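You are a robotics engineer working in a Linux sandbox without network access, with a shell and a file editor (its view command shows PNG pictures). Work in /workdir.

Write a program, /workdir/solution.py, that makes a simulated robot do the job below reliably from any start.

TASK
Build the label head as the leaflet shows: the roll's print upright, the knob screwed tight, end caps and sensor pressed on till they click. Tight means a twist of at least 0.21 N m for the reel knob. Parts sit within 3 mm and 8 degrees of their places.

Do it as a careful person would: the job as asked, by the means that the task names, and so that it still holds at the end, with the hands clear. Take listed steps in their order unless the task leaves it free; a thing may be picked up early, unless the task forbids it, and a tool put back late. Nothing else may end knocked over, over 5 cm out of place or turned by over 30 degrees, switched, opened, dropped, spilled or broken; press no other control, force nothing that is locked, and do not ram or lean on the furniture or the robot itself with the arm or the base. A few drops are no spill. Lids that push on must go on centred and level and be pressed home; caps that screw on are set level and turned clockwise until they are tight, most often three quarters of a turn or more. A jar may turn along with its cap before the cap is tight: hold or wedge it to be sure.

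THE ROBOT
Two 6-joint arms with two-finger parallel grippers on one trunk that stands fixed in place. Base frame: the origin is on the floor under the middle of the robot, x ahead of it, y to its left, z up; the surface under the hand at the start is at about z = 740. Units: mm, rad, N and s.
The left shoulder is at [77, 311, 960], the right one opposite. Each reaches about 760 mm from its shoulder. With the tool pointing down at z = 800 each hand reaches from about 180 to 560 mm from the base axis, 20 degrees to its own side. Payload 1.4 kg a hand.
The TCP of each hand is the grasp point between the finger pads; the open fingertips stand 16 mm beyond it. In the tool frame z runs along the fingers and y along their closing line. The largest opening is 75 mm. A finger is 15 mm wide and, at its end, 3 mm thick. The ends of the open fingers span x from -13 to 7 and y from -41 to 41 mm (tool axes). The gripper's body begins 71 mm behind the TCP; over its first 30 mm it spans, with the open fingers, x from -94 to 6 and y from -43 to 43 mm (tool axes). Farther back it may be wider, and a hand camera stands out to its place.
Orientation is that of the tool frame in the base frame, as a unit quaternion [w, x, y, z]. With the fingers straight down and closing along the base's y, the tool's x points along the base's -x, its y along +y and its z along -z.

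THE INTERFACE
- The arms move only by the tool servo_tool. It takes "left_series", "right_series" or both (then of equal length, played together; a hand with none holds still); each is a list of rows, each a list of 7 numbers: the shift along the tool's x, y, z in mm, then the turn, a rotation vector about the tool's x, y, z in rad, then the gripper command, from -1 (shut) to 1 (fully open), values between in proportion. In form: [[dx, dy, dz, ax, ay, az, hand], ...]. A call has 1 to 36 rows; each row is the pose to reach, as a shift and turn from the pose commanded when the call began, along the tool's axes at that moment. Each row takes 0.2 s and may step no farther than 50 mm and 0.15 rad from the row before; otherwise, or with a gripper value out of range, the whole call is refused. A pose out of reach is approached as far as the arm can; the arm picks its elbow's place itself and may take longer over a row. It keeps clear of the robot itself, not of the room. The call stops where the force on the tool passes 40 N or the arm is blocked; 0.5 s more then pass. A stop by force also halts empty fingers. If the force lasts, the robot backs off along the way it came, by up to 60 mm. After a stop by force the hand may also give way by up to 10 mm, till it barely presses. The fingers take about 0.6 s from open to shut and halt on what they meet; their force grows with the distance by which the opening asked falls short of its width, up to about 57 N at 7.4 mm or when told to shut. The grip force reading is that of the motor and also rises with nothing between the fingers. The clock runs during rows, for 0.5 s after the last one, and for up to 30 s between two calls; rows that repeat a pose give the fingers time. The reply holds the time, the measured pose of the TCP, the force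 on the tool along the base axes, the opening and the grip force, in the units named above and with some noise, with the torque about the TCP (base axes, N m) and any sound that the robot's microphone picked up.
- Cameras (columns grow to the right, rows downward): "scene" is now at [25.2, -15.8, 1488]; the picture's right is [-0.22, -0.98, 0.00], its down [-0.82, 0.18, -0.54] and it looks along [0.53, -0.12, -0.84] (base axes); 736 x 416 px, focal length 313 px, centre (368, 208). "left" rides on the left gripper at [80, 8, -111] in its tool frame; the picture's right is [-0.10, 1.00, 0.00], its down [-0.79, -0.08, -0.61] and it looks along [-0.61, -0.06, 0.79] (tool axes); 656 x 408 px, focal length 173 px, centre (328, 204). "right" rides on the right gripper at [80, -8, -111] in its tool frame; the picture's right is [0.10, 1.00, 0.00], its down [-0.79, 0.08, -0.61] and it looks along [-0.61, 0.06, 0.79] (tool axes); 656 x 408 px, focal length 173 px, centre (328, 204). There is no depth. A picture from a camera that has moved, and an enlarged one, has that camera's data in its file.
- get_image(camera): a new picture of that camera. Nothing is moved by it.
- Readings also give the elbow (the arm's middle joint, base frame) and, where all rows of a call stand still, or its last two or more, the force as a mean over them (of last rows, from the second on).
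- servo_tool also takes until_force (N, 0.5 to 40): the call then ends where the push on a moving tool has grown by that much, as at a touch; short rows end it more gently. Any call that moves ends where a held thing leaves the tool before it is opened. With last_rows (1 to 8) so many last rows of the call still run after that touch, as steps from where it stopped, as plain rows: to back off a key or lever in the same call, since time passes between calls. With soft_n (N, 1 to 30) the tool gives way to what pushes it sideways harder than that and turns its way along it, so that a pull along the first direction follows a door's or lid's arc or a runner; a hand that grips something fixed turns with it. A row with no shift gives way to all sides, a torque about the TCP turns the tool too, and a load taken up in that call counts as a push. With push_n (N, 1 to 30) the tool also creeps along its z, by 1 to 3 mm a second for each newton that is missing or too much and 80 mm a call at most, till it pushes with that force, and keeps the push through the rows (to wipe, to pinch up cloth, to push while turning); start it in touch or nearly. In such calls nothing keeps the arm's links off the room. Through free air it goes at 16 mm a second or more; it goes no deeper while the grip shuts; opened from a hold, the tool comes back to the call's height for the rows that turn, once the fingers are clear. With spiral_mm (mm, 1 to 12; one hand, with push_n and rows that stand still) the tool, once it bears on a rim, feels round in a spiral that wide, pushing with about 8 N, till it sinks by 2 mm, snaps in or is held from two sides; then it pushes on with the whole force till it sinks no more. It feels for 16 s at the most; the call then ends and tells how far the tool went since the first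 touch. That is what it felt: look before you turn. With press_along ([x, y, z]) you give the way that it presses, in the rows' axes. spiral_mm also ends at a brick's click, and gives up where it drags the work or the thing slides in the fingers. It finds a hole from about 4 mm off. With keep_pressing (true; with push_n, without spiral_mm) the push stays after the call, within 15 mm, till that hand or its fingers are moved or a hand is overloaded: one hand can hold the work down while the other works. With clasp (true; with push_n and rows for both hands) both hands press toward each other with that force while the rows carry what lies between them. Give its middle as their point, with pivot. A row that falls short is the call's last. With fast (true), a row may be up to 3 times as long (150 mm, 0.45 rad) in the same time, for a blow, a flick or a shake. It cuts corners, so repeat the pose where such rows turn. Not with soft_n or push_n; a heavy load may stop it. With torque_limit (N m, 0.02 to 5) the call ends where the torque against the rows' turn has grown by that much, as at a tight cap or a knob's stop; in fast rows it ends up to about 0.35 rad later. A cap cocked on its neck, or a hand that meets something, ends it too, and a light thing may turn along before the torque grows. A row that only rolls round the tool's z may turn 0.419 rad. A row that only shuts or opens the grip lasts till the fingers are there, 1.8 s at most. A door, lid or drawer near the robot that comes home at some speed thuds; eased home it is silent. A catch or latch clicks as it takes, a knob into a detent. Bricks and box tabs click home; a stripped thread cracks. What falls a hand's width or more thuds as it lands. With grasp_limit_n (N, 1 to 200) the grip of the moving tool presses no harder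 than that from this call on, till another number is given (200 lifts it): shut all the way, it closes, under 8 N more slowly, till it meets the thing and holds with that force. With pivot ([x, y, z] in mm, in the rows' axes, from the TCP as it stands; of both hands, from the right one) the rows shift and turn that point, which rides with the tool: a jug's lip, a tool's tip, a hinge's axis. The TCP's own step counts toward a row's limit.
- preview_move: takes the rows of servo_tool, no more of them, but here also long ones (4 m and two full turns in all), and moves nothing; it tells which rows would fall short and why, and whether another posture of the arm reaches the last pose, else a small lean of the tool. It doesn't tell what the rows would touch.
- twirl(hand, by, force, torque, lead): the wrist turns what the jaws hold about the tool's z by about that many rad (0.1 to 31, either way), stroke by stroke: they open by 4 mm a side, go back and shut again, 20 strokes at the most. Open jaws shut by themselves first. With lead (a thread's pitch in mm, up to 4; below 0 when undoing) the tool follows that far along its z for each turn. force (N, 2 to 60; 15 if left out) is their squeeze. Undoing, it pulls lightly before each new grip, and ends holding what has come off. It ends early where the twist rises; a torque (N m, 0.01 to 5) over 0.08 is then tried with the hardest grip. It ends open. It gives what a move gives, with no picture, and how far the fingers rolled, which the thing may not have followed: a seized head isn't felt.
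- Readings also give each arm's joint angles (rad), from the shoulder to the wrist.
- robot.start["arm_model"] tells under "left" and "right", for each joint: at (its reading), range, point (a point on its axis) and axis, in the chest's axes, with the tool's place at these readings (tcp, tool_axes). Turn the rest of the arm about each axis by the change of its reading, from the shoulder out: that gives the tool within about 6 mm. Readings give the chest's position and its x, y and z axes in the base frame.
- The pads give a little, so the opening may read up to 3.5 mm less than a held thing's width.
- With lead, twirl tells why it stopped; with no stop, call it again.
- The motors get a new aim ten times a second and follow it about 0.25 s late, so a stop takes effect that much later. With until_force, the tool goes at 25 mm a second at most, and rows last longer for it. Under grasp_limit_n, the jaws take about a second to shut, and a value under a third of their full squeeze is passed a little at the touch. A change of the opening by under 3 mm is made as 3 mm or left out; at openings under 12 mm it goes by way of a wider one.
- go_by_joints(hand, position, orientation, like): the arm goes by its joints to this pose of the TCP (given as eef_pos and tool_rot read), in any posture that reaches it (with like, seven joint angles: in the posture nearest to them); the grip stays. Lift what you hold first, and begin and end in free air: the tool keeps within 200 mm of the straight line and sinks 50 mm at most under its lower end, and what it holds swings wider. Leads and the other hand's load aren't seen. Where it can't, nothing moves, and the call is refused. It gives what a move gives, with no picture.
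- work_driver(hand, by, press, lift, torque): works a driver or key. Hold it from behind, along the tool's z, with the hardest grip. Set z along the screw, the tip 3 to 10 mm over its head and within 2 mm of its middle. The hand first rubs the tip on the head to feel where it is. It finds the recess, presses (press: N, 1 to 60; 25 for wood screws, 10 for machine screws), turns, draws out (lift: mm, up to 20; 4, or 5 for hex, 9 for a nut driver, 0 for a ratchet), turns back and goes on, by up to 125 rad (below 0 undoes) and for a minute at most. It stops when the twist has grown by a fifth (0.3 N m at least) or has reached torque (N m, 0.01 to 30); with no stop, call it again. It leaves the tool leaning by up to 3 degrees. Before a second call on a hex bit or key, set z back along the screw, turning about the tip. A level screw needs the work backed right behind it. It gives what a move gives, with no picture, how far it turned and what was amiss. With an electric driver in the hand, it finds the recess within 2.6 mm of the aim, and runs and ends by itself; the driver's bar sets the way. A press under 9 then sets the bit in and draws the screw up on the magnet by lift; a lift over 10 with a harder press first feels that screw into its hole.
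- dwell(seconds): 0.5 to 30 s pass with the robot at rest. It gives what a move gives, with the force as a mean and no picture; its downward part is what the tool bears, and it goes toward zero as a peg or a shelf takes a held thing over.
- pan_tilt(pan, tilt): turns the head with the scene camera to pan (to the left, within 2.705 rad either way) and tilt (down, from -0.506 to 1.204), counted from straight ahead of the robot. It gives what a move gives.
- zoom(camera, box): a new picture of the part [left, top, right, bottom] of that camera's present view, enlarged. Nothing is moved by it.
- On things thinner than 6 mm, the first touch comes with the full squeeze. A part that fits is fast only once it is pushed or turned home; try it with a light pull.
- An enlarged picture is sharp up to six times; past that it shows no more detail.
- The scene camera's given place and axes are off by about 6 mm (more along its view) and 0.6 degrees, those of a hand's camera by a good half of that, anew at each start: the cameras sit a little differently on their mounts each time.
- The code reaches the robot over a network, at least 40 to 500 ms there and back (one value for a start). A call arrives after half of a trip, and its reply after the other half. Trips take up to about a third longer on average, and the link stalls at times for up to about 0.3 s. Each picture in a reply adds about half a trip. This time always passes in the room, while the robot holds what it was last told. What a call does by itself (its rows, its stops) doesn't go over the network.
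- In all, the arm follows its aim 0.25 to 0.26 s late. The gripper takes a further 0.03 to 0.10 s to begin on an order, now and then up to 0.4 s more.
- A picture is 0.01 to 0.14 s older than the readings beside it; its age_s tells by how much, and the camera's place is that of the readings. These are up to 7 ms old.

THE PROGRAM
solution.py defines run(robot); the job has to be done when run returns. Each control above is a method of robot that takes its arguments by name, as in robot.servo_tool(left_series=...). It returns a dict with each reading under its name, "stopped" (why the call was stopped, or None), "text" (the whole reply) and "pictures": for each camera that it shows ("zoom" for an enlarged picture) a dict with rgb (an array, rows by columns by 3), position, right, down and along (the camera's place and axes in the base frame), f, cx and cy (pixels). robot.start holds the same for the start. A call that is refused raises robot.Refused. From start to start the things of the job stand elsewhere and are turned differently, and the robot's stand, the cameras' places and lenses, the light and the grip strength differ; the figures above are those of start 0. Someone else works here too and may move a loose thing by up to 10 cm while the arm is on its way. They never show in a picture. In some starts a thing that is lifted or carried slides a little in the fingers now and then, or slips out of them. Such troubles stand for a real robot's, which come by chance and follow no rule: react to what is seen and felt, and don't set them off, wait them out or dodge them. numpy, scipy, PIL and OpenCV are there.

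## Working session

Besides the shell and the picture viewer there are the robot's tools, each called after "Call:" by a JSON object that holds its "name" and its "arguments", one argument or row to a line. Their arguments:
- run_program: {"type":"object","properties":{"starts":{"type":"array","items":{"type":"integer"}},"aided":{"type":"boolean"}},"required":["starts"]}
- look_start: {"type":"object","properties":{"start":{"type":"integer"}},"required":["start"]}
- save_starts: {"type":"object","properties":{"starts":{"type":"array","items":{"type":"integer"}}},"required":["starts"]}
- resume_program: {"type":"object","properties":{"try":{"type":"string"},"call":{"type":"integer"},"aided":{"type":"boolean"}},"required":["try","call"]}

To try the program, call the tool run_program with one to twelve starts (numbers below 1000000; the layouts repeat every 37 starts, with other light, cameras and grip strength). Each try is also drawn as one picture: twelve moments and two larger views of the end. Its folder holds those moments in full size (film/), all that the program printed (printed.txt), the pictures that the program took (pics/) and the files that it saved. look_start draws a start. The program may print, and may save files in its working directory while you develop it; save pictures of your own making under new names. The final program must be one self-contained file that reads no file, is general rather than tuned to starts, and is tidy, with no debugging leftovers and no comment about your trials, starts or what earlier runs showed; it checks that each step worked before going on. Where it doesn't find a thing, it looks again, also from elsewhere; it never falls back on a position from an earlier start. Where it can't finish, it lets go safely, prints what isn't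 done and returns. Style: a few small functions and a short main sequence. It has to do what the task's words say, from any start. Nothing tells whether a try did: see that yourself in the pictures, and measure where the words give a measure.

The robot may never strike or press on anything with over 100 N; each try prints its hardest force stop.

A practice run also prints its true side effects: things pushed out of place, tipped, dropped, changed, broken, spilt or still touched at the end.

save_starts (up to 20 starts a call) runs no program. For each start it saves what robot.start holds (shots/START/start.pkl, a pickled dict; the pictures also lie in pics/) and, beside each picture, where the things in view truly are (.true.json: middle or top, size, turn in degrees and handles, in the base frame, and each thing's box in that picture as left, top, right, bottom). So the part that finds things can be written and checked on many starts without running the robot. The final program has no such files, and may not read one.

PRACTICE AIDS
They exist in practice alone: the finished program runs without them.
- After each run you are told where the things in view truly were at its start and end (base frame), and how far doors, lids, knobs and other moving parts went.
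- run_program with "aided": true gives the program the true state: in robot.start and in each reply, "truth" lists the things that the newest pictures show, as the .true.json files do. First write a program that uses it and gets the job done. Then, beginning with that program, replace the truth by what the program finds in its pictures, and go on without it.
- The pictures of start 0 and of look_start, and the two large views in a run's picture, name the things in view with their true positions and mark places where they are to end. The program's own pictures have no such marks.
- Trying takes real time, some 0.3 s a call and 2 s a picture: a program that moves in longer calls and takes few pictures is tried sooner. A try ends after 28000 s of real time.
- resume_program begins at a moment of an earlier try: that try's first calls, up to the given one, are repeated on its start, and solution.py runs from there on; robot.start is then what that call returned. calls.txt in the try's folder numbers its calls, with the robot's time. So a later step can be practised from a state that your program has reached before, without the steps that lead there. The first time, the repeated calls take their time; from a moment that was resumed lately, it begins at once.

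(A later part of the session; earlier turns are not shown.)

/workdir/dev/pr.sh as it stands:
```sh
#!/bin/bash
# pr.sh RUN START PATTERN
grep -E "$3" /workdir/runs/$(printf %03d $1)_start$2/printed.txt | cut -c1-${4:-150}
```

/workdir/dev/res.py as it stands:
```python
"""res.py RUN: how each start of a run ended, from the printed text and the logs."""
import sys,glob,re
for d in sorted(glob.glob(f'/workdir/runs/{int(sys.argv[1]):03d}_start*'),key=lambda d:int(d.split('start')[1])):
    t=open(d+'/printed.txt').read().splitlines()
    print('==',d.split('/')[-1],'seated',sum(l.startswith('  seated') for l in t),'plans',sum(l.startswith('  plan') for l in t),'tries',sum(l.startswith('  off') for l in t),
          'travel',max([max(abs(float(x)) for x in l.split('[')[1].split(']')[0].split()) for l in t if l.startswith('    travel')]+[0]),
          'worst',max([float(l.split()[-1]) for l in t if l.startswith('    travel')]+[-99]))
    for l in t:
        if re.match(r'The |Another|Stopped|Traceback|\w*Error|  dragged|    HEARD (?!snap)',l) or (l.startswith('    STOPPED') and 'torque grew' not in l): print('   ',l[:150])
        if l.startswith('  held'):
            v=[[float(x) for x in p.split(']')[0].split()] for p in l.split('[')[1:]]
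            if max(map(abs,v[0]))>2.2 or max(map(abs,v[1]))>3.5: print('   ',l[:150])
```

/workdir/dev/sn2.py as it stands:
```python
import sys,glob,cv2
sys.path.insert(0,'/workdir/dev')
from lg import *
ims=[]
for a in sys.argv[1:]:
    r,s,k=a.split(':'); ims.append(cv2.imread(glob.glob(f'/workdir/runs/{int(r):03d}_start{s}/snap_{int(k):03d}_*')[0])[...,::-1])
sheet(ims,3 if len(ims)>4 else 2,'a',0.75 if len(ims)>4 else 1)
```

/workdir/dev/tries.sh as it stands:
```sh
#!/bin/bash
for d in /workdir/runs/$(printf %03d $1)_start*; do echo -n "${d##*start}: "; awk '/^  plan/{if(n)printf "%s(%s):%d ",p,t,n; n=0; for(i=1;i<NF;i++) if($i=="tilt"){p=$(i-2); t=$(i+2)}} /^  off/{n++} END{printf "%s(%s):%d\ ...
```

Call:
{"name": "run_program", "arguments": {
  "starts": [20,21,22,23,24,25,26]
}}

```text
start 20: the program ran to its end; ended at 1171 s after 650 calls; force stops 0; side effects: none; picture: runs/036_start20/film.png
truly, at the start (base frame, mm): label head plate middle [334.0, -131.0, 786.0], turned -77.0 degrees; reel hub middle [444.0, 158.0, 762.0], turned -11.0 degrees; narrow label roll middle [396.0, 302.0, 760.0], turned -24.0 degrees; reel disc middle [570.0, -241.0, 747.0], turned -143.0 degrees; guide roller middle [466.0, -97.0, 761.0], turned -93.0 degrees; guide roller middle [584.0, 20.0, 761.0], turned -92.0 degrees; drive roller middle [304.0, -465.0, 761.0], turned -47.0 degrees; card core middle [459.0, -416.0, 761.0], turned -125.0 degrees; peel block middle [472.0, -301.0, 761.0], turned 108.0 degrees; reel knob middle [425.0, 384.0, 748.0], turned -32.0 degrees; end cap middle [550.0, -359.0, 747.0], turned -61.0 degrees; end cap middle [439.0, -482.0, 747.0], turned 102.0 degrees; gap sensor middle [345.0, -375.0, 749.0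], turned 120.0 degrees
truly, at the end (base frame, mm): label head plate middle [334.0, -131.0, 786.0], turned -77.0 degrees; reel hub middle [333.0, -39.0, 781.0], turned -4.0 degrees; narrow label roll middle [333.0, -39.0, 782.0], turned -60.0 degrees; reel disc middle [333.0, -38.0, 811.0], turned 58.0 degrees; guide roller middle [284.0, -112.0, 780.0], turned -119.0 degrees; guide roller middle [370.0, -110.0, 780.0], turned -143.0 degrees; drive roller middle [369.0, -169.0, 780.0], turned 14.0 degrees; card core middle [393.0, -226.0, 780.0], turned 129.0 degrees; peel block middle [314.0, -238.0, 777.0], turned -77.0 degrees; reel knob middle [333.0, -39.0, 827.0], turned 123.0 degrees; end cap middle [284.0, -112.0, 808.0], turned 156.0 degrees; end cap middle [370.0, -110.0, 808.0], turned 147.0 degrees; gap sensor middle [297.0, -171.0, 780.0], turned -77.0 degrees
..................................................................................................................................................................................................................................................................................................................................................................................................................................................................................................................................................................................................................................................................................................................................................................................................................................................................................................................................................................................................................................................................................................................................................................................................................................................................................................................................................................................................................................................................................................................................................................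.................................................................................................................................................................................................................................................................................................................................................................................................................................................................................................................................................................................................................................................................................................................................................................................................................................................................................................................................................................................................................................

start 21: the program ran to its end; ended at 1075 s after 652 calls; force stops 0; side effects: none; picture: runs/036_start21/film.png
truly, at the start (base frame, mm): label head plate middle [584.0, -54.0, 786.0], turned -88.0 degrees; reel hub middle [372.0, 204.0, 762.0], turned 179.0 degrees; narrow label roll middle [438.0, 82.0, 760.0], turned 4.0 degrees; reel disc middle [495.0, 349.0, 747.0], turned 164.0 degrees; guide roller middle [576.0, 253.0, 761.0], turned -110.0 degrees; guide roller middle [692.0, 214.0, 761.0], turned 132.0 degrees; drive roller middle [526.0, -262.0, 761.0], turned 176.0 degrees; card core middle [557.0, -376.0, 761.0], turned 119.0 degrees; peel block middle [371.0, -13.0, 761.0], turned -73.0 degrees; reel knob middle [551.0, 127.0, 748.0], turned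 180.0 degrees; end cap middle [406.0, -313.0, 747.0], turned 173.0 degrees; end cap middle [611.0, -385.0, 747.0], turned 107.0 degrees; gap sensor middle [623.0, -282.0, 749.0], turned -110.0 degrees
truly, at the end (base frame, mm): label head plate middle [583.0, -53.0, 786.0], turned -87.0 degrees; reel hub middle [599.0, 37.0, 781.0], turned -106.0 degrees; narrow label roll middle [599.0, 37.0, 782.0], turned 83.0 degrees; reel disc middle [599.0, 38.0, 811.0], turned 62.0 degrees; guide roller middle [536.0, -26.0, 780.0], turned -76.0 degrees; guide roller middle [622.0, -39.0, 780.0], turned 105.0 degrees; drive roller middle [610.0, -97.0, 780.0], turned -178.0 degrees; card core middle [624.0, -158.0, 780.0], turned 139.0 degrees; peel block middle [543.0, -155.0, 777.0], turned 92.0 degrees; reel knob middle [599.0, 38.0, 827.0], turned 99.0 degrees; end cap middle [537.0, -25.0, 808.0], turned -120.0 degrees; end cap middle [622.0, -39.0, 808.0], turned 96.0 degrees; gap sensor middle [540.0, -85.0, 780.0], turned -88.0 degrees
............................................................................................................................................................................................................................................................................................................................................................................................................................................................................................................................................................................................................................................................................................................................................................................................................................................................................................................................................................................................................................................................................................................................................................................................................................................................................................................................................................................................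.......................................................................................................................................................................................................................................................................................................................................................................................................................................................................................................................................................................................................................................................................................................................................................................................................................................................................................................................................................................................................................................................................................................................................................................................................

start 22: the program ran to its end; ended at 975 s after 524 calls; force stops 0; side effects: none; picture: runs/036_start22/film.png
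truly, at the start (base frame, mm): label head plate middle [469.0, -107.0, 786.0], turned 17.0 degrees; reel hub middle [347.0, 332.0, 762.0], turned 63.0 degrees; narrow label roll middle [579.0, 282.0, 760.0], turned 111.0 degrees; reel disc middle [547.0, 92.0, 747.0], turned 34.0 degrees; guide roller middle [276.0, -111.0, 761.0], turned 145.0 degrees; guide roller middle [427.0, 50.0, 761.0], turned 21.0 degrees; drive roller middle [410.0, -292.0, 761.0], turned 30.0 degrees; card core middle [441.0, -474.0, 761.0], turned 95.0 degrees; peel block middle [261.0, -323.0, 761.0], turned 40.0 degrees; reel knob middle [365.0, 147.0, 748.0], turned -28.0 degrees; end cap middle [283.0, -229.0, 747.0], turned 18.0 degrees; end cap middle [471.0, -362.0, 747.0], turned 58.0 degrees; gap sensor middle [574.0, -357.0, 749.0], turned 21.0 degrees; label head leaflet middle [752.0, -132.0, 873.0], turned -90.0 degrees
truly, at the end (base frame, mm): label head plate middle [469.0, -107.0, 786.0], turned 17.0 degrees; reel hub middle [377.0, -114.0, 781.0], turned -107.0 degrees; narrow label roll middle [377.0, -114.0, 782.0], turned -37.0 degrees; reel disc middle [377.0, -114.0, 811.0], turned -76.0 degrees; guide roller middle [454.0, -159.0, 780.0], turned 63.0 degrees; guide roller middle [445.0, -73.0, 780.0], turned -60.0 degrees; drive roller middle [504.0, -70.0, 780.0], turned 108.0 degrees; card core middle [559.0, -42.0, 780.0], turned 58.0 degrees; peel block middle [578.0, -121.0, 777.0], turned 17.0 degrees; reel knob middle [377.0, -115.0, 827.0], turned 179.0 degrees; end cap middle [445.0, -73.0, 808.0], turned 77.0 degrees; end cap middle [453.0, -159.0, 808.0], turned 126.0 degrees; gap sensor middle [511.0, -142.0, 780.0], turned 17.0 degrees
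................................................................................................................................................................................................................................................................................................................................................................................................................................................................................................................................................................................................................................................................................................................................................................................................................................................................................................................................................................................................................................................................................................................................................................................................................................................................................................................................................................................................................................................................................................................................................................................................................................................................................................................................................................................................................................................................................................................................................................................................................................................................................................................................................................................................................................................................................................................................................................................................................................................................................................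...................................................................................................

start 23: the program ran to its end; ended at 1174 s after 621 calls; force stops 0; side effects: none; picture: runs/036_start23/film.png
truly, at the start (base frame, mm): label head plate middle [514.0, -63.0, 786.0], turned -96.0 degrees; reel hub middle [313.0, 294.0, 762.0], turned 77.0 degrees; narrow label roll middle [296.0, 24.0, 760.0], turned 136.0 degrees; reel disc middle [450.0, 206.0, 747.0], turned -29.0 degrees; guide roller middle [374.0, 33.0, 761.0], turned -66.0 degrees; guide roller middle [560.0, 285.0, 761.0], turned -82.0 degrees; drive roller middle [425.0, -482.0, 761.0], turned 168.0 degrees; card core middle [368.0, -86.0, 761.0], turned 152.0 degrees; peel block middle [583.0, -258.0, 761.0], turned -10.0 degrees; reel knob middle [579.0, 127.0, 748.0], turned 9.0 degrees; end cap middle [370.0, -274.0, 747.0], turned -177.0 degrees; end cap middle [641.0, -366.0, 747.0], turned -65.0 degrees; gap sensor middle [657.0, -160.0, 749.0], turned 53.0 degrees
truly, at the end (base frame, mm): label head plate middle [513.0, -63.0, 786.0], turned -96.0 degrees; reel hub middle [542.0, 25.0, 781.0], turned -53.0 degrees; narrow label roll middle [542.0, 26.0, 782.0], turned 148.0 degrees; reel disc middle [542.0, 25.0, 811.0], turned -141.0 degrees; guide roller middle [555.0, -55.0, 780.0], turned -134.0 degrees; guide roller middle [472.0, -29.0, 780.0], turned 144.0 degrees; drive roller middle [533.0, -110.0, 780.0], turned -96.0 degrees; card core middle [538.0, -172.0, 780.0], turned -68.0 degrees; peel block middle [459.0, -157.0, 777.0], turned 84.0 degrees; reel knob middle [542.0, 25.0, 827.0], turned -89.0 degrees; end cap middle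 [554.0, -55.0, 808.0], turned 158.0 degrees; end cap middle [471.0, -28.0, 808.0], turned -103.0 degrees; gap sensor middle [465.0, -88.0, 780.0], turned -97.0 degrees
.......................................................................................................................................................................................................................................................................................................................................................................................................................................................................................................................................................................................................................................................................................................................................................................................................................................................................................................................................................................................................................................................................................................................................................................................................................................................................................................................................................................................................................................................................................................................................................................................................................................................................................................................................................................................................................................................................................................................................................................................................................................................................................................................................................................................................................................................................................................................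............................................................................................................................................................................................................................................................................

start 24: the program ran to its end; ended at 1084 s after 687 calls; force stops 0; side effects: none; picture: runs/036_start24/film.png
truly, at the start (base frame, mm): label head plate middle [532.0, -30.0, 786.0], turned 166.0 degrees; reel hub middle [369.0, 174.0, 762.0], turned 28.0 degrees; narrow label roll middle [574.0, 249.0, 760.0], turned -140.0 degrees; reel disc middle [709.0, 229.0, 747.0], turned 116.0 degrees; guide roller middle [602.0, -264.0, 761.0], turned -29.0 degrees; guide roller middle [491.0, 293.0, 761.0], turned 106.0 degrees; drive roller middle [391.0, -247.0, 761.0], turned 147.0 degrees; card core middle [456.0, -176.0, 761.0], turned -73.0 degrees; peel block middle [470.0, -410.0, 761.0], turned -43.0 degrees; reel knob middle [395.0, 295.0, 748.0], turned 165.0 degrees; end cap middle [430.0, -323.0, 747.0], turned -133.0 degrees; end cap middle [627.0, -314.0, 747.0], turned 4.0 degrees; gap sensor middle [552.0, -513.0, 749.0], turned 91.0 degrees
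truly, at the end (base frame, mm): label head plate middle [532.0, -31.0, 786.0], turned 166.0 degrees; reel hub middle [614.0, -72.0, 781.0], turned -21.0 degrees; narrow label roll middle [614.0, -72.0, 782.0], turned 171.0 degrees; reel disc middle [614.0, -72.0, 811.0], turned 131.0 degrees; guide roller middle [533.0, -72.0, 780.0], turned -18.0 degrees; guide roller middle [573.0, 5.0, 780.0], turned 153.0 degrees; drive roller middle [482.0, -44.0, 780.0], turned 164.0 degrees; card core middle [420.0, -40.0, 780.0], turned -107.0 degrees; peel block middle [447.0, 38.0, 777.0], turned -14.0 degrees; reel knob middle [614.0, -72.0, 827.0], turned -105.0 degrees; end cap middle [534.0, -72.0, 808.0], turned 173.0 degrees; end cap middle [572.0, 6.0, 808.0], turned 9.0 degrees; gap sensor middle [514.0, 21.0, 780.0], turned 167.0 degrees
........................................................................................................................................................................................................................................................................................................................................................................................................................................................................................................................................................................................................................................................................................................................................................................................................................................................................................................................................................................................................................................................................................................................................................................................................................................................................................................................................................................................................................................................................................................................................................................................................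...........................................................................................................................................................................................................................................................................................................................................................................................................................................................................................................................................................................................................................................................................................................................................................................................................................................................................................................................................................................................

start 25: the program ran to its end; ended at 1644 s after 968 calls; force stops 0; side effects: none; picture: runs/036_start25/film.png
truly, at the start (base frame, mm): label head plate middle [472.0, -61.0, 786.0], turned -92.0 degrees; reel hub middle [618.0, 50.0, 762.0], turned -160.0 degrees; narrow label roll middle [714.0, 236.0, 760.0], turned 163.0 degrees; reel disc middle [445.0, 170.0, 747.0], turned 158.0 degrees; guide roller middle [299.0, 4.0, 761.0], turned 145.0 degrees; guide roller middle [352.0, 25.0, 761.0], turned -175.0 degrees; drive roller middle [309.0, -223.0, 761.0], turned 58.0 degrees; card core middle [346.0, -48.0, 761.0], turned 106.0 degrees; peel block middle [427.0, -391.0, 761.0], turned 7.0 degrees; reel knob middle [385.0, 291.0, 748.0], turned -6.0 degrees; end cap middle [634.0, -117.0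, 747.0], turned -44.0 degrees; end cap middle [548.0, -481.0, 747.0], turned -145.0 degrees; gap sensor middle [405.0, -271.0, 749.0], turned 19.0 degrees
truly, at the end (base frame, mm): label head plate middle [473.0, -61.0, 786.0], turned -93.0 degrees; reel hub middle [497.0, 27.0, 781.0], turned 116.0 degrees; narrow label roll middle [497.0, 27.0, 782.0], turned 84.0 degrees; reel disc middle [497.0, 27.0, 811.0], turned 28.0 degrees; guide roller middle [429.0, -29.0, 780.0], turned -8.0 degrees; guide roller middle [514.0, -52.0, 780.0], turned 112.0 degrees; drive roller middle [496.0, -108.0, 780.0], turned -3.0 degrees; card core middle [504.0, -169.0, 780.0], turned -93.0 degrees; peel block middle [423.0, -159.0, 777.0], turned 87.0 degrees; reel knob middle [497.0, 28.0, 827.0], turned -175.0 degrees; end cap middle [430.0, -29.0, 808.0], turned -127.0 degrees; end cap middle [514.0, -51.0, 808.0], turned -94.0 degrees; gap sensor middle [427.0, -89.0, 780.0], turned 87.0 degrees
...........................................................................................................................................................................................................................................................................................................................................................................................................................................................................................................................................................................................................................................................................................................................................................................................................................................................................................................................................................................................................................................................................................................................................................................................................................................................................................................................................................................................................................................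........................................................................................................................................................................................................................................................................................................................................................................................................................................................................................................................................................................................................................................................................................................................................................................................................................................................................................................................................................................................................................................................................................................................................................

start 26: the program ran to its end; ended at 907 s after 526 calls; force stops 0; side effects: none; picture: runs/036_start26/film.png
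truly, at the start (base frame, mm): label head plate middle [423.0, 45.0, 786.0], turned -78.0 degrees; reel hub middle [310.0, 267.0, 762.0], turned -8.0 degrees; narrow label roll middle [337.0, 534.0, 760.0], turned -89.0 degrees; reel disc middle [466.0, 304.0, 747.0], turned 114.0 degrees; guide roller middle [265.0, 83.0, 761.0], turned -122.0 degrees; guide roller middle [580.0, 167.0, 761.0], turned 135.0 degrees; drive roller middle [514.0, -179.0, 761.0], turned 63.0 degrees; card core middle [344.0, -277.0, 761.0], turned -4.0 degrees; peel block middle [505.0, -244.0, 761.0], turned 153.0 degrees; reel knob middle [570.0, 284.0, 748.0], turned 68.0 degrees; end cap middle [601.0, 94.0, 747.0], turned 32.0 degrees; end cap middle [415.0, -245.0, 747.0], turned -26.0 degrees; gap sensor middle [268.0, -106.0, 749.0], turned 61.0 degrees
truly, at the end (base frame, mm): label head plate middle [424.0, 45.0, 786.0], turned -78.0 degrees; reel hub middle [424.0, 137.0, 781.0], turned -73.0 degrees; narrow label roll middle [424.0, 137.0, 782.0], turned 104.0 degrees; reel disc middle [425.0, 137.0, 811.0], turned 69.0 degrees; guide roller middle [374.0, 66.0, 780.0], turned -107.0 degrees; guide roller middle [461.0, 65.0, 780.0], turned -60.0 degrees; drive roller middle [457.0, 6.0, 780.0], turned 101.0 degrees; card core middle [480.0, -51.0, 780.0], turned -66.0 degrees; peel block middle [400.0, -62.0, 777.0], turned -78.0 degrees; reel knob middle [425.0, 138.0, 827.0], turned -129.0 degrees; end cap middle [374.0, 66.0, 808.0], turned -25.0 degrees; end cap middle [460.0, 65.0, 808.0], turned -16.0 degrees; gap sensor middle [386.0, 7.0, 780.0], turned 102.0 degrees
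................................................................................................................................................................................................................................................................................................................................................................................................................................................................................................................................................................................................................................................................................................................................................................................................................................................................................................................................................................................................................................................................................................................................................................................................................................................................................................................................................................................................................................................................................................................................................................................................................................................................................................................................................................................................................................................................................................................................................................................................................................................................................................................................................................................................................................................................................................................................................................................................................................................................................................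...................................................................................................
```

```bash
cd /workdir; python dev/res.py 36 | uniq -c; dev/tries.sh 36; for s in 20 21 22 23 24 25 26; do echo == $s; dev/pr.sh 36 $s "Another|Stopped|STOPPED|plan drag|HEARD" 200; done
```

```text
      1 == 036_start20 seated 12 plans 16 tries 28 travel 6.2 worst -1.9
      1     Another try (gap sensor): it does not go on.
      1         STOPPED stopped in row 34 (right hand): the held thing left the tool; the commanded pose is now the measured one 0] | right joints allow a turn ab
      1     Another try (gap sensor): it slipped out of the fingers.
      1       held gap sensor [ 0.71 -0.02 -1.91] [ 0.19 -4.26 -0.03] 0.6 0.96 0.96
      1       held gap sensor [ 1.37  0.39 -2.98] [-0.63 -0.48 -0.31] 0.5 0.77 0.75
      1 == 036_start21 seated 12 plans 16 tries 14 travel 7.3 worst -0.5
      1         HEARD thud
      1         STOPPED stopped in row 7 (left hand): the held thing left the tool; the commanded pose is now the measured one ints allow a turn about the tool's 
      1     Another try (reel hub): it slipped out of the fingers.
      1       held gap sensor [-0.56  0.86  4.24] [-0.36 -2.77  0.  ] 1.9 0.87 0.87
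      1       held gap sensor [-1.17  1.08  6.  ] [-0.34 -3.59 -0.13] 2.3 0.77 0.77
      1 == 036_start22 seated 12 plans 15 tries 12 travel 5.7 worst -0.1
      1       held reel hub [-2.23 -0.28  0.16] [ 0.13  0.1  -0.06] 1.8 0.83 0.83
      1 == 036_start23 seated 12 plans 14 tries 18 travel 6.7 worst 3.1
      1       held gap sensor [ 3.13 -0.1  -0.24] [0.3  5.57 0.23] 2.3 0.74 0.74
      1 == 036_start24 seated 12 plans 17 tries 15 travel 6.6 worst 1.5
      1       held gap sensor [ 0.93  0.31 -2.05] [-0.21 -3.98  0.15] 0.7 0.87 0.89
      1 == 036_start25 seated 12 plans 19 tries 54 travel 4.9 worst -0.7
      1         HEARD thud
      1         STOPPED stopped in row 15 (right hand): the held thing left the tool; the commanded pose is now the measured one ints allow a turn about the tool'
      1     Another try (drive roller): it slipped out of the fingers.
      1       held drive roller [ 5.07 -0.07  5.57] [-0.43 -4.55 -0.43] 7.6 0.82 0.82
      1         STOPPED None e: 0.1 | right_joint angles: [-1.279, 0.002, 0.0, 1.951, 1.237, 1.576, -0.01] | right_elbow: [66.0, -319.1, 1224.0] | left joints all
      3     Another try (drive roller): it does not go on.
      1     Another try (gap sensor): it does not go on.
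      1 == 036_start26 seated 12 plans 15 tries 12 travel 5.4 worst -0.2
      1         HEARD thud
      1         STOPPED stopped in row 13 (left hand): the held thing left the tool; the commanded pose is now the measured one nts allow a turn about the tool's 
      1     Another try (label roll): it slipped out of the fingers.
      1         HEARD thud
      1         STOPPED stopped in row 8 (left hand): the held thing left the tool; the commanded pose is now the measured one ints allow a turn about the tool's 
      1     Another try (reel disc): it slipped out of the fingers.
      1       held gap sensor [ 2.53 -0.54  1.04] [ 0.03 -9.59 -0.02] 2.6 0.9 0.9
20: hub(0):1 roll(0):2 disc(-6):1 knob(0):1 roller(36):1 roller(0):1 cap(0):1 cap(0):1 core(0):1 roller(0):1 block(0):6 sensor(12):10 sensor(18):1
21: hub(36):1 roll(36):1 disc(36):1 knob(42):1 roller(42):1 roller(30):2 cap(42):1 cap(24):1 core(30):1 roller(36):1 block(-6):1 sensor(18):2
22: hub(24):1 roll(24):1 disc(24):1 knob(-12):1 roller(0):1 roller(0):1 cap(0):1 cap(0):1 core(30):1 roller(18):1 block(24):1 sensor(12):1
23: hub(30):1 roll(30):1 disc(30):1 knob(36):2 roller(24):1 roller(24):3 cap(24):1 cap(30):3 core(-6):1 roller(18):1 block(18):1 sensor(12):2
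24: hub(36):1 roll(36):1 disc(36):1 knob(42):1 roller(24):1 roller(30):2 cap(18):1 cap(36):1 core(6):1 roller(12):1 block(18):3 sensor(18):1
25: hub(36):1 roll(42):1 disc(18):1 knob(18):3 roller(18):1 roller(0):1 cap(18):1 cap(42):1 core(0):1 roller(12):10 roller(12):10 roller(18):10 roller(6):1 block(0):1 sensor(12):10 sensor(6):1
26: hub(0):1 roll(0):1 disc(0):1 knob(0):1 roller(-6):1 roller(0):1 cap(24):1 cap(24):1 core(0):1 roller(12):1 block(0):1 sensor(6):1
== 20
    STOPPED stopped in row 18 (left hand): the torque grew by the amount asked; the commanded pose is now the measured one eft joints allow a turn about the tool's z of: [1.92, -2.094] | chest positio
    HEARD snap
    HEARD snap
Another try (gap sensor): it does not go on.
    STOPPED stopped in row 34 (right hand): the held thing left the tool; the commanded pose is now the measured one 0] | right joints allow a turn about the tool's z of: [0.698, -3.491] | chest posit
Another try (gap sensor): it slipped out of the fingers.
    HEARD snap
== 21
    HEARD thud
    STOPPED stopped in row 7 (left hand): the held thing left the tool; the commanded pose is now the measured one ints allow a turn about the tool's z of: [2.967, -1.222] | chest position: [-0.1, 0.0
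Another try (reel hub): it slipped out of the fingers.
    STOPPED stopped in row 14 (left hand): the torque grew by the amount asked; the commanded pose is now the measured one s allow a turn about the tool's z of: [1.571, -2.618] | chest position: [-0.2
    STOPPED stopped in row 2 (left hand): the torque grew by the amount asked; the commanded pose is now the measured one ft joints allow a turn about the tool's z of: [0.873, -1.222] | chest position
    HEARD snap
    HEARD snap
    HEARD snap
== 22
    STOPPED stopped in row 29 (right hand): the torque grew by the amount asked; the commanded pose is now the measured one t joints allow a turn about the tool's z of: [0.873, -3.316] | chest positio
    HEARD snap
    HEARD snap
    HEARD snap
== 23
    STOPPED stopped in row 3 (left hand): the torque grew by the amount asked; the commanded pose is now the measured one left joints allow a turn about the tool's z of: [1.047, -0.873] | chest positi
    STOPPED stopped in row 14 (left hand): the torque grew by the amount asked; the commanded pose is now the measured one eft joints allow a turn about the tool's z of: [1.396, -2.793] | chest positi
    HEARD snap
    HEARD snap
    HEARD snap
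== 24
    STOPPED stopped in row 2 (right hand): the torque grew by the amount asked; the commanded pose is now the measured one ht joints allow a turn about the tool's z of: [1.396, -2.793] | chest positio
    STOPPED stopped in row 3 (right hand): the torque grew by the amount asked; the commanded pose is now the measured one ht joints allow a turn about the tool's z of: [2.793, -1.222] | chest positio
    HEARD snap
    HEARD snap
    HEARD snap
== 25
    STOPPED stopped in row 19 (left hand): the torque grew by the amount asked; the commanded pose is now the measured one ft joints allow a turn about the tool's z of: [1.222, -2.793] | chest positio
    HEARD snap
    HEARD snap
    HEARD thud
    STOPPED stopped in row 15 (right hand): the held thing left the tool; the commanded pose is now the measured one ints allow a turn about the tool's z of: [1.92, -2.269] | chest position: [-0.2, 0.
Another try (drive roller): it slipped out of the fingers.
    STOPPED None e: 0.1 | right_joint angles: [-1.279, 0.002, 0.0, 1.951, 1.237, 1.576, -0.01] | right_elbow: [66.0, -319.1, 1224.0] | left joints allow a turn about the tool's z of: [1.222, 0.0] | ch
Another try (drive roller): it does not go on.
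Another try (drive roller): it does not go on.
Another try (drive roller): it does not go on.
Another try (gap sensor): it does not go on.
    HEARD snap
== 26
    HEARD thud
    STOPPED stopped in row 13 (left hand): the held thing left the tool; the commanded pose is now the measured one nts allow a turn about the tool's z of: [2.967, -1.222] | chest position: [0.0, -0.1
Another try (label roll): it slipped out of the fingers.
    HEARD thud
    STOPPED stopped in row 8 (left hand): the held thing left the tool; the commanded pose is now the measured one ints allow a turn about the tool's z of: [2.094, -2.094] | chest position: [0.0, -0.1
Another try (reel disc): it slipped out of the fingers.
    STOPPED stopped in row 22 (left hand): the torque grew by the amount asked; the commanded pose is now the measured one s allow a turn about the tool's z of: [1.396, -2.618] | chest position: [0.1,
    HEARD snap
    HEARD snap
    HEARD snap
```

View /workdir/runs/036_start25/film.png

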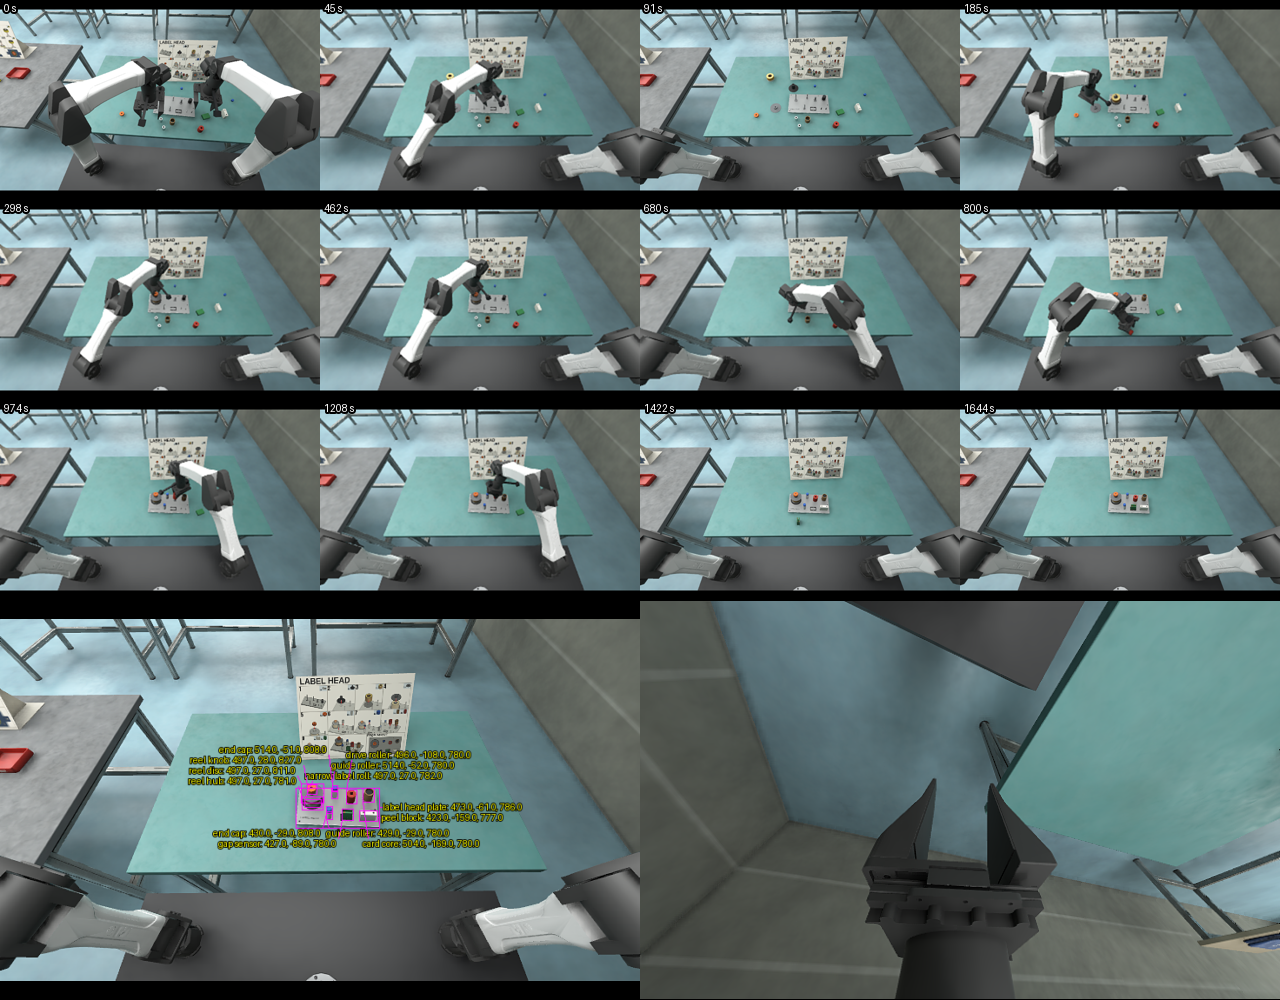

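```bash
cd /workdir && awk '/plan drive roller/{f=1} f' runs/036_start25/printed.txt | grep -vE "settle|travel|find plate|^  plate" | cut -c1-190 | head -150
```

```text
  plan drive roller right tilt 12 12 h 18 cost 2.0 0.0 from [ 315. -224.  740.] to [ 499. -108.  759.]
  loose drive roller [-2.3  1.5  0.2] 0.6 0.95
    snap 86 loose call 410
  loose drive roller [ 0.1 -0.5  0. ] 0.1 0.96
    snap 87 loose call 413
  grip 31.9 30.6
  held drive roller [-0.29  0.48  0.15] [ 0.14  0.07 -0.06] 0.5 0.85 0.84
    snap 88 held call 415
    HEARD thud
    STOPPED stopped in row 15 (right hand): the held thing left the tool; the commanded pose is now the measured one ints allow a turn about the tool's z of: [1.92, -2.269] | chest position:
Another try (drive roller): it slipped out of the fingers.
       0.33 0.47 [269. -66. 761.] [-0.  0.  1.]
       0.35 0.47 [269. -66. 761.] [-0.  0.  1.]
       0.32 0.47 [269. -66. 761.] [-0. -0.  1.]
       0.34 0.46 [269. -66. 761.] [-0. -0.  1.]
       0.83 0.85 [275. -59. 756.] [ 0.  1. -0.]
       0.83 0.87 [275. -59. 756.] [ 0.  1. -0.]
       0.73 0.88 [274. -59. 756.] [-0.  1.  0.]
       0.73 0.88 [274. -59. 756.] [ 0.  1. -0.]
       0.82 0.87 [273. -57. 764.] [-0.74  0.66  0.11]
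       0.78 0.87 [274. -57. 763.] [-0.99 -0.05  0.16]
       0.69 0.62 [272. -59. 761.] [-0.76 -0.08 -0.64]
       0.63 0.59 [270. -59. 767.] [-0.64 -0.14 -0.76]
       0.65 0.55 [274. -60. 756.] [-0.5   0.39 -0.77]
       0.64 0.58 [270. -59. 768.] [-0.54  0.36 -0.76]
       0.69 0.59 [274. -60. 756.] [-0.7  -0.13 -0.71]
       0.69 0.62 [270. -60. 765.] [-0.81  0.06 -0.58]
       0.71 0.6 [270. -59. 765.] [-0.53  0.62 -0.58]
       0.56 0.6 [272. -60. 761.] [-0.48  0.6   0.64]
  seek drive roller [274. -58. 760.] 0.77 [261. -74. 756.] -0.0
    snap 89 stray call 425
  plan drive roller left tilt 48 -42 h 18 cost 16.6 16.0 from [261. -74. 756.] to [336.  32. 740.]
  loose drive roller [-3.1 -3.1  1.2] 0.7 0.83
    snap 90 loose call 427
  loose drive roller [1.3 0.6 0.2] 0.4 0.84
    snap 91 loose call 432
  grip 31.9 30.6
  held drive roller [-1.41  1.23 -0.12] [ 0.32 -0.28  0.3 ] 1.8 0.84 0.84
    snap 92 held call 434
  held drive roller [ 5.07 -0.07  5.57] [-0.43 -4.55 -0.43] 7.6 0.82 0.82
    snap 93 held call 437
  down [ 0.98 -1.66 11.96] [-1.6  1.4  7.3]
    STOPPED None e: 0.1 | right_joint angles: [-1.279, 0.002, 0.0, 1.951, 1.237, 1.576, -0.01] | right_elbow: [66.0, -319.1, 1224.0] | left joints allow a turn about the tool's z of: [1.222,
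  plan drive roller right tilt 12 12 h 18 cost 2.0 0.0 from [339.  29. 740.] to [ 499. -107.  759.]
  loose drive roller [0.5 4.6 1.4] 0.1 0.88
    snap 94 loose call 452
  loose drive roller [-0.1  0.1  0.2] 0.1 0.89
    snap 95 loose call 455
  grip 31.9 30.5
  held drive roller [-0.02  0.48  0.01] [-0.11  0.12  0.02] 0.5 0.85 0.85
    snap 96 held call 457
  held drive roller [0.22 0.02 1.74] [-0.05 -0.62  0.01] 1.2 0.82 0.82
    snap 97 held call 461
    snap 98 wide call 461
  held drive roller [-0.03  0.    0.04] [-0.01  0.02  0.  ] 0.0 0.81 0.81
    snap 99 held call 465
    snap 100 wide call 465
  off (0, 0) [-0.24  0.54 -1.04] [ 0.1   0.02 -0.09] 0.74
  bear 32.5 3.0 [-0.25 -1.18 36.11] [ 0.06 -0.14 -0.03] [-0.7  0.3  3.8] False
  held drive roller [-0.01  0.    0.02] [0. 0. 0.] 0.0 0.8 0.8
    snap 101 held call 473
    snap 102 wide call 473
  off (0, 0) [-2.91  0.34 -2.51] [ 0.31  0.43 -0.18] 0.74
  bear 32.5 3.0 [ 0.3   0.16 36.08] [-0.48 -0.24 -0.25] [ 1.8 -0.5  3.4] False
  held drive roller [ 0. -0.  0.] [ 0.01 -0.    0.01] 0.0 0.79 0.79
    snap 103 held call 480
    snap 104 wide call 480
  off (1.5, 0) [2.43 0.38 1.99] [-0.27 -0.28  0.02] 0.74
  bear 32.5 3.0 [ 0.13 -0.09 35.42] [-0.01  0.05 -0.06] [-0.6  0.3  3.7] False
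  held drive roller [ 0.01  0.   -0.01] [0.   0.01 0.01] 0.0 0.78 0.78
    snap 105 held call 489
    snap 106 wide call 489
  off (-1.5, 0) [-1.47 -0.75 -0.5 ] [ 0.17 -0.05 -0.01] 0.73
  bear 32.5 3.0 [-1.21 -1.92 35.93] [-0.61 -0.08 -0.35] [-1.9 -0.8  4.5] False
  held drive roller [ 0.   -0.    0.02] [0.01 0.   0.  ] 0.0 0.8 0.8
    snap 107 held call 496
    snap 108 wide call 496
  off (0, 1.2) [2.25 0.57 0.35] [-0.14  0.01  0.18] 0.73
  bear 32.5 3.0 [-0.5   0.4  36.38] [ 0.03 -0.19 -0.02] [0.4 0.3 4.5] False
  held drive roller [ 0.01  0.   -0.01] [-0.  0. -0.] 0.0 0.8 0.8
    snap 109 held call 504
    snap 110 wide call 504
  off (0, -1.2) [ 0.5  -0.31 -2.12] [ 0.35 -0.18 -0.16] 0.74
  bear 32.5 3.0 [ 1.35 -1.17 35.56] [-0.   -0.09  0.06] [0.5 0.4 4.3] False
  held drive roller [ 0.02 -0.   -0.02] [-0.01  0.01  0.01] 0.0 0.79 0.81
    snap 111 held call 513
    snap 112 wide call 513
  off (3, 0) [ 1.58  1.11 -1.27] [ 0.12 -0.05 -0.06] 0.74
  bear 32.5 3.0 [-0.75 -1.07 36.32] [-0.16 -0.03  0.07] [1.2 0.6 4. ] False
  held drive roller [ 0.02 -0.   -0.02] [ 0.01  0.   -0.  ] 0.0 0.8 0.8
    snap 113 held call 521
    snap 114 wide call 521
  off (-3, 0) [-3.08 -1.1   0.25] [-0.18  0.09 -0.09] 0.74
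  bear 32.5 3.0 [ 0.98 -0.63 35.9 ] [-0.32  0.03 -0.29] [-1.6 -0.3  4.1] False
  held drive roller [ 0.01 -0.   -0.01] [ 0.01 -0.01  0.01] 0.0 0.79 0.79
    snap 115 held call 531
    snap 116 wide call 531
  off (4.5, 0) [ 1.72  1.12 -2.84] [ 0.56  0.11 -0.12] 0.73
  bear 32.5 3.0 [-0.64  0.   36.43] [-0.17 -0.17  0.19] [ 1.5 -0.2  3.8] False
  held drive roller [0.01 0.01 0.  ] [-0.    0.01  0.  ] 0.0 0.81 0.81
    snap 117 held call 539
    snap 118 wide call 539
  off (-4.5, 0) [-2.8  -1.22  2.29] [-0.18  0.1  -0.32] 0.74
  bear 32.5 3.0 [-0.15  0.08 36.12] [-0.17 -0.03 -0.11] [-0.2 -0.3  4. ] False
Another try (drive roller): it does not go on.
  held drive roller [-0.01  0.01  0.03] [-0.02  0.01  0.01] 0.0 0.84 0.84
    snap 119 held call 548
  down [-0.72  0.48  0.37] [-2.6 -2.   3.8]
  plan drive roller right tilt 12 12 h 18 cost 2.2 0.0 from [331. -60. 740.] to [ 499. -107.  759.]
  loose drive roller [0.3 0.9 0.4] 0.3 0.88
    snap 120 loose call 559
  loose drive roller [-0.4  0.1  0.5] 0.1 0.89
    snap 121 loose call 562
  grip 31.9 30.4
  held drive roller [-0.03  0.46  0.01] [-0.05 -0.07  0.  ] 0.5 0.85 0.85
    snap 122 held call 564
  held drive roller [-0.03  0.    0.04] [-0.02 -0.    0.01] 0.0 0.86 0.75
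    snap 123 held call 568
    snap 124 wide call 568
  held drive roller [-0.06  0.01  0.12] [0.   0.03 0.02] 0.0 0.87 0.87
    snap 125 held call 572
    snap 126 wide call 572
  off (0, 0) [ 0.67 -0.16 -1.11] [ 0.17 -0.16  0.02] 0.8
  bear 32.5 3.0 [ 0.46  0.09 34.74] [-0.25  0.16  0.08] [-0.1  0.   4.1] False
  held drive roller [-0.06  0.02  0.08] [ 0.02 -0.01 -0.  ] 0.0 0.87 0.86
    snap 127 held call 578
    snap 128 wide call 578
  off (0, 0) [ 1.09  0.63 -0.87] [-0.18 -0.17  0.08] 0.81
  bear 32.5 3.0 [-1.24 -0.46 35.48] [-0.36  0.36 -0.5 ] [-0.7 -0.1  3.1] False
  held drive roller [-0.05  0.02  0.07] [ 0.03 -0.01 -0.  ] 0.0 0.83 0.83
    snap 129 held call 585
    snap 130 wide call 585
  off (1.5, 0) [-1.03  1.74 -0.69] [-0.15  0.25 -0.43] 0.8
  bear 32.5 3.0 [-0.63 -0.31 35.14] [-0.16  0.13 -0.23] [-0.3 -0.5  4.1] False
  held drive roller [-0.04 -0.01  0.05] [-0.02 -0.01  0.02] 0.0 0.87 0.87
    snap 131 held call 594
    snap 132 wide call 594
  off (-1.5, 0) [ 0.4  -1.8  -1.15] [-0.03 -0.18  0.1 ] 0.8
  bear 32.5 3.0 [-0.08 -0.56 34.81] [-0.24  0.12  0.13] [ 0.3 -0.1  3.6] False
  held drive roller [-0.04  0.02  0.08] [ 0.03  0.03 -0.  ] 0.0 0.87 0.86
    snap 133 held call 600
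    snap 134 wide call 600
  off (0, 1.2) [ 0.26  1.02 -0.13] [-0.18 -0.06  0.18] 0.81
  bear 32.5 3.0 [-1.21 -0.32 35.66] [ 0.05  0.42 -0.41] [-0.3 -0.8  2.1] False
  held drive roller [-0.02 -0.    0.02] [-0.01 -0.04  0.01] 0.0 0.87 0.87
    snap 135 held call 608
    snap 136 wide call 608
  off (0, -1.2) [-0.47 -0.83  2.57] [-0.03  0.32 -0.03] 0.79
  bear 32.5 3.0 [ 0.42 -0.73 35.5 ] [-0.27  0.03 -0.2 ] [ 1.2 -0.3  5.6] False
  held drive roller [-0.03  0.01  0.04] [ 0.01  0.02 -0.01] 0.0 0.85 0.86
```

```bash
cd /workdir && awk '/plan drive roller/{f=1} f' runs/036_start25/printed.txt | grep -E "plan|loose|Another|snap.*loose" | cut -c1-150 | head -40; python dev/sn2.py 36:25:86 36:25:87 36:25:94 36:25:95 36:25:96 36:25:99 36:25:120 36:25:121 36:25:122
```

```text
  plan drive roller right tilt 12 12 h 18 cost 2.0 0.0 from [ 315. -224.  740.] to [ 499. -108.  759.]
  loose drive roller [-2.3  1.5  0.2] 0.6 0.95
    snap 86 loose call 410
  loose drive roller [ 0.1 -0.5  0. ] 0.1 0.96
    snap 87 loose call 413
Another try (drive roller): it slipped out of the fingers.
  plan drive roller left tilt 48 -42 h 18 cost 16.6 16.0 from [261. -74. 756.] to [336.  32. 740.]
  loose drive roller [-3.1 -3.1  1.2] 0.7 0.83
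    snap 90 loose call 427
  loose drive roller [1.3 0.6 0.2] 0.4 0.84
    snap 91 loose call 432
  plan drive roller right tilt 12 12 h 18 cost 2.0 0.0 from [339.  29. 740.] to [ 499. -107.  759.]
  loose drive roller [0.5 4.6 1.4] 0.1 0.88
    snap 94 loose call 452
  loose drive roller [-0.1  0.1  0.2] 0.1 0.89
    snap 95 loose call 455
Another try (drive roller): it does not go on.
  plan drive roller right tilt 12 12 h 18 cost 2.2 0.0 from [331. -60. 740.] to [ 499. -107.  759.]
  loose drive roller [0.3 0.9 0.4] 0.3 0.88
    snap 120 loose call 559
  loose drive roller [-0.4  0.1  0.5] 0.1 0.89
    snap 121 loose call 562
Another try (drive roller): it does not go on.
  plan drive roller right tilt 18 18 h 18 cost 3.8 0.0 from [ 537. -300.  740.] to [ 499. -107.  759.]
  loose drive roller [-1.   3.5 -1.4] 0.4 0.88
    snap 146 loose call 658
  loose drive roller [ 0.1 -0.   0.5] 0.2 0.87
    snap 147 loose call 662
Another try (drive roller): it does not go on.
  plan drive roller right tilt 6 6 h 18 cost 3.9 0.0 from [ 353. -460.  740.] to [ 499. -107.  759.]
  loose drive roller [ 0.2  0.2 -1.2] 0.8 0.91
    snap 172 loose call 763
  loose drive roller [-0.3 -0.9  0.2] 0.1 0.95
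    snap 173 loose call 768
  plan peel block right tilt 0 0 h 18 cost 0.0 0.0 from [ 433. -392.  740.] to [ 428. -160.  756.]
  loose peel block [-1.2 -0.6 -1.5] 0.4 0.97
    snap 181 loose call 788
  loose peel block [0.1 0.2 0.2] 0.3 0.92
    snap 182 loose call 791
  plan gap sensor right tilt -39 51 h 22 cost 16.0 16.3 from [ 402. -249.  749.] to [332.   8. 740.]
```

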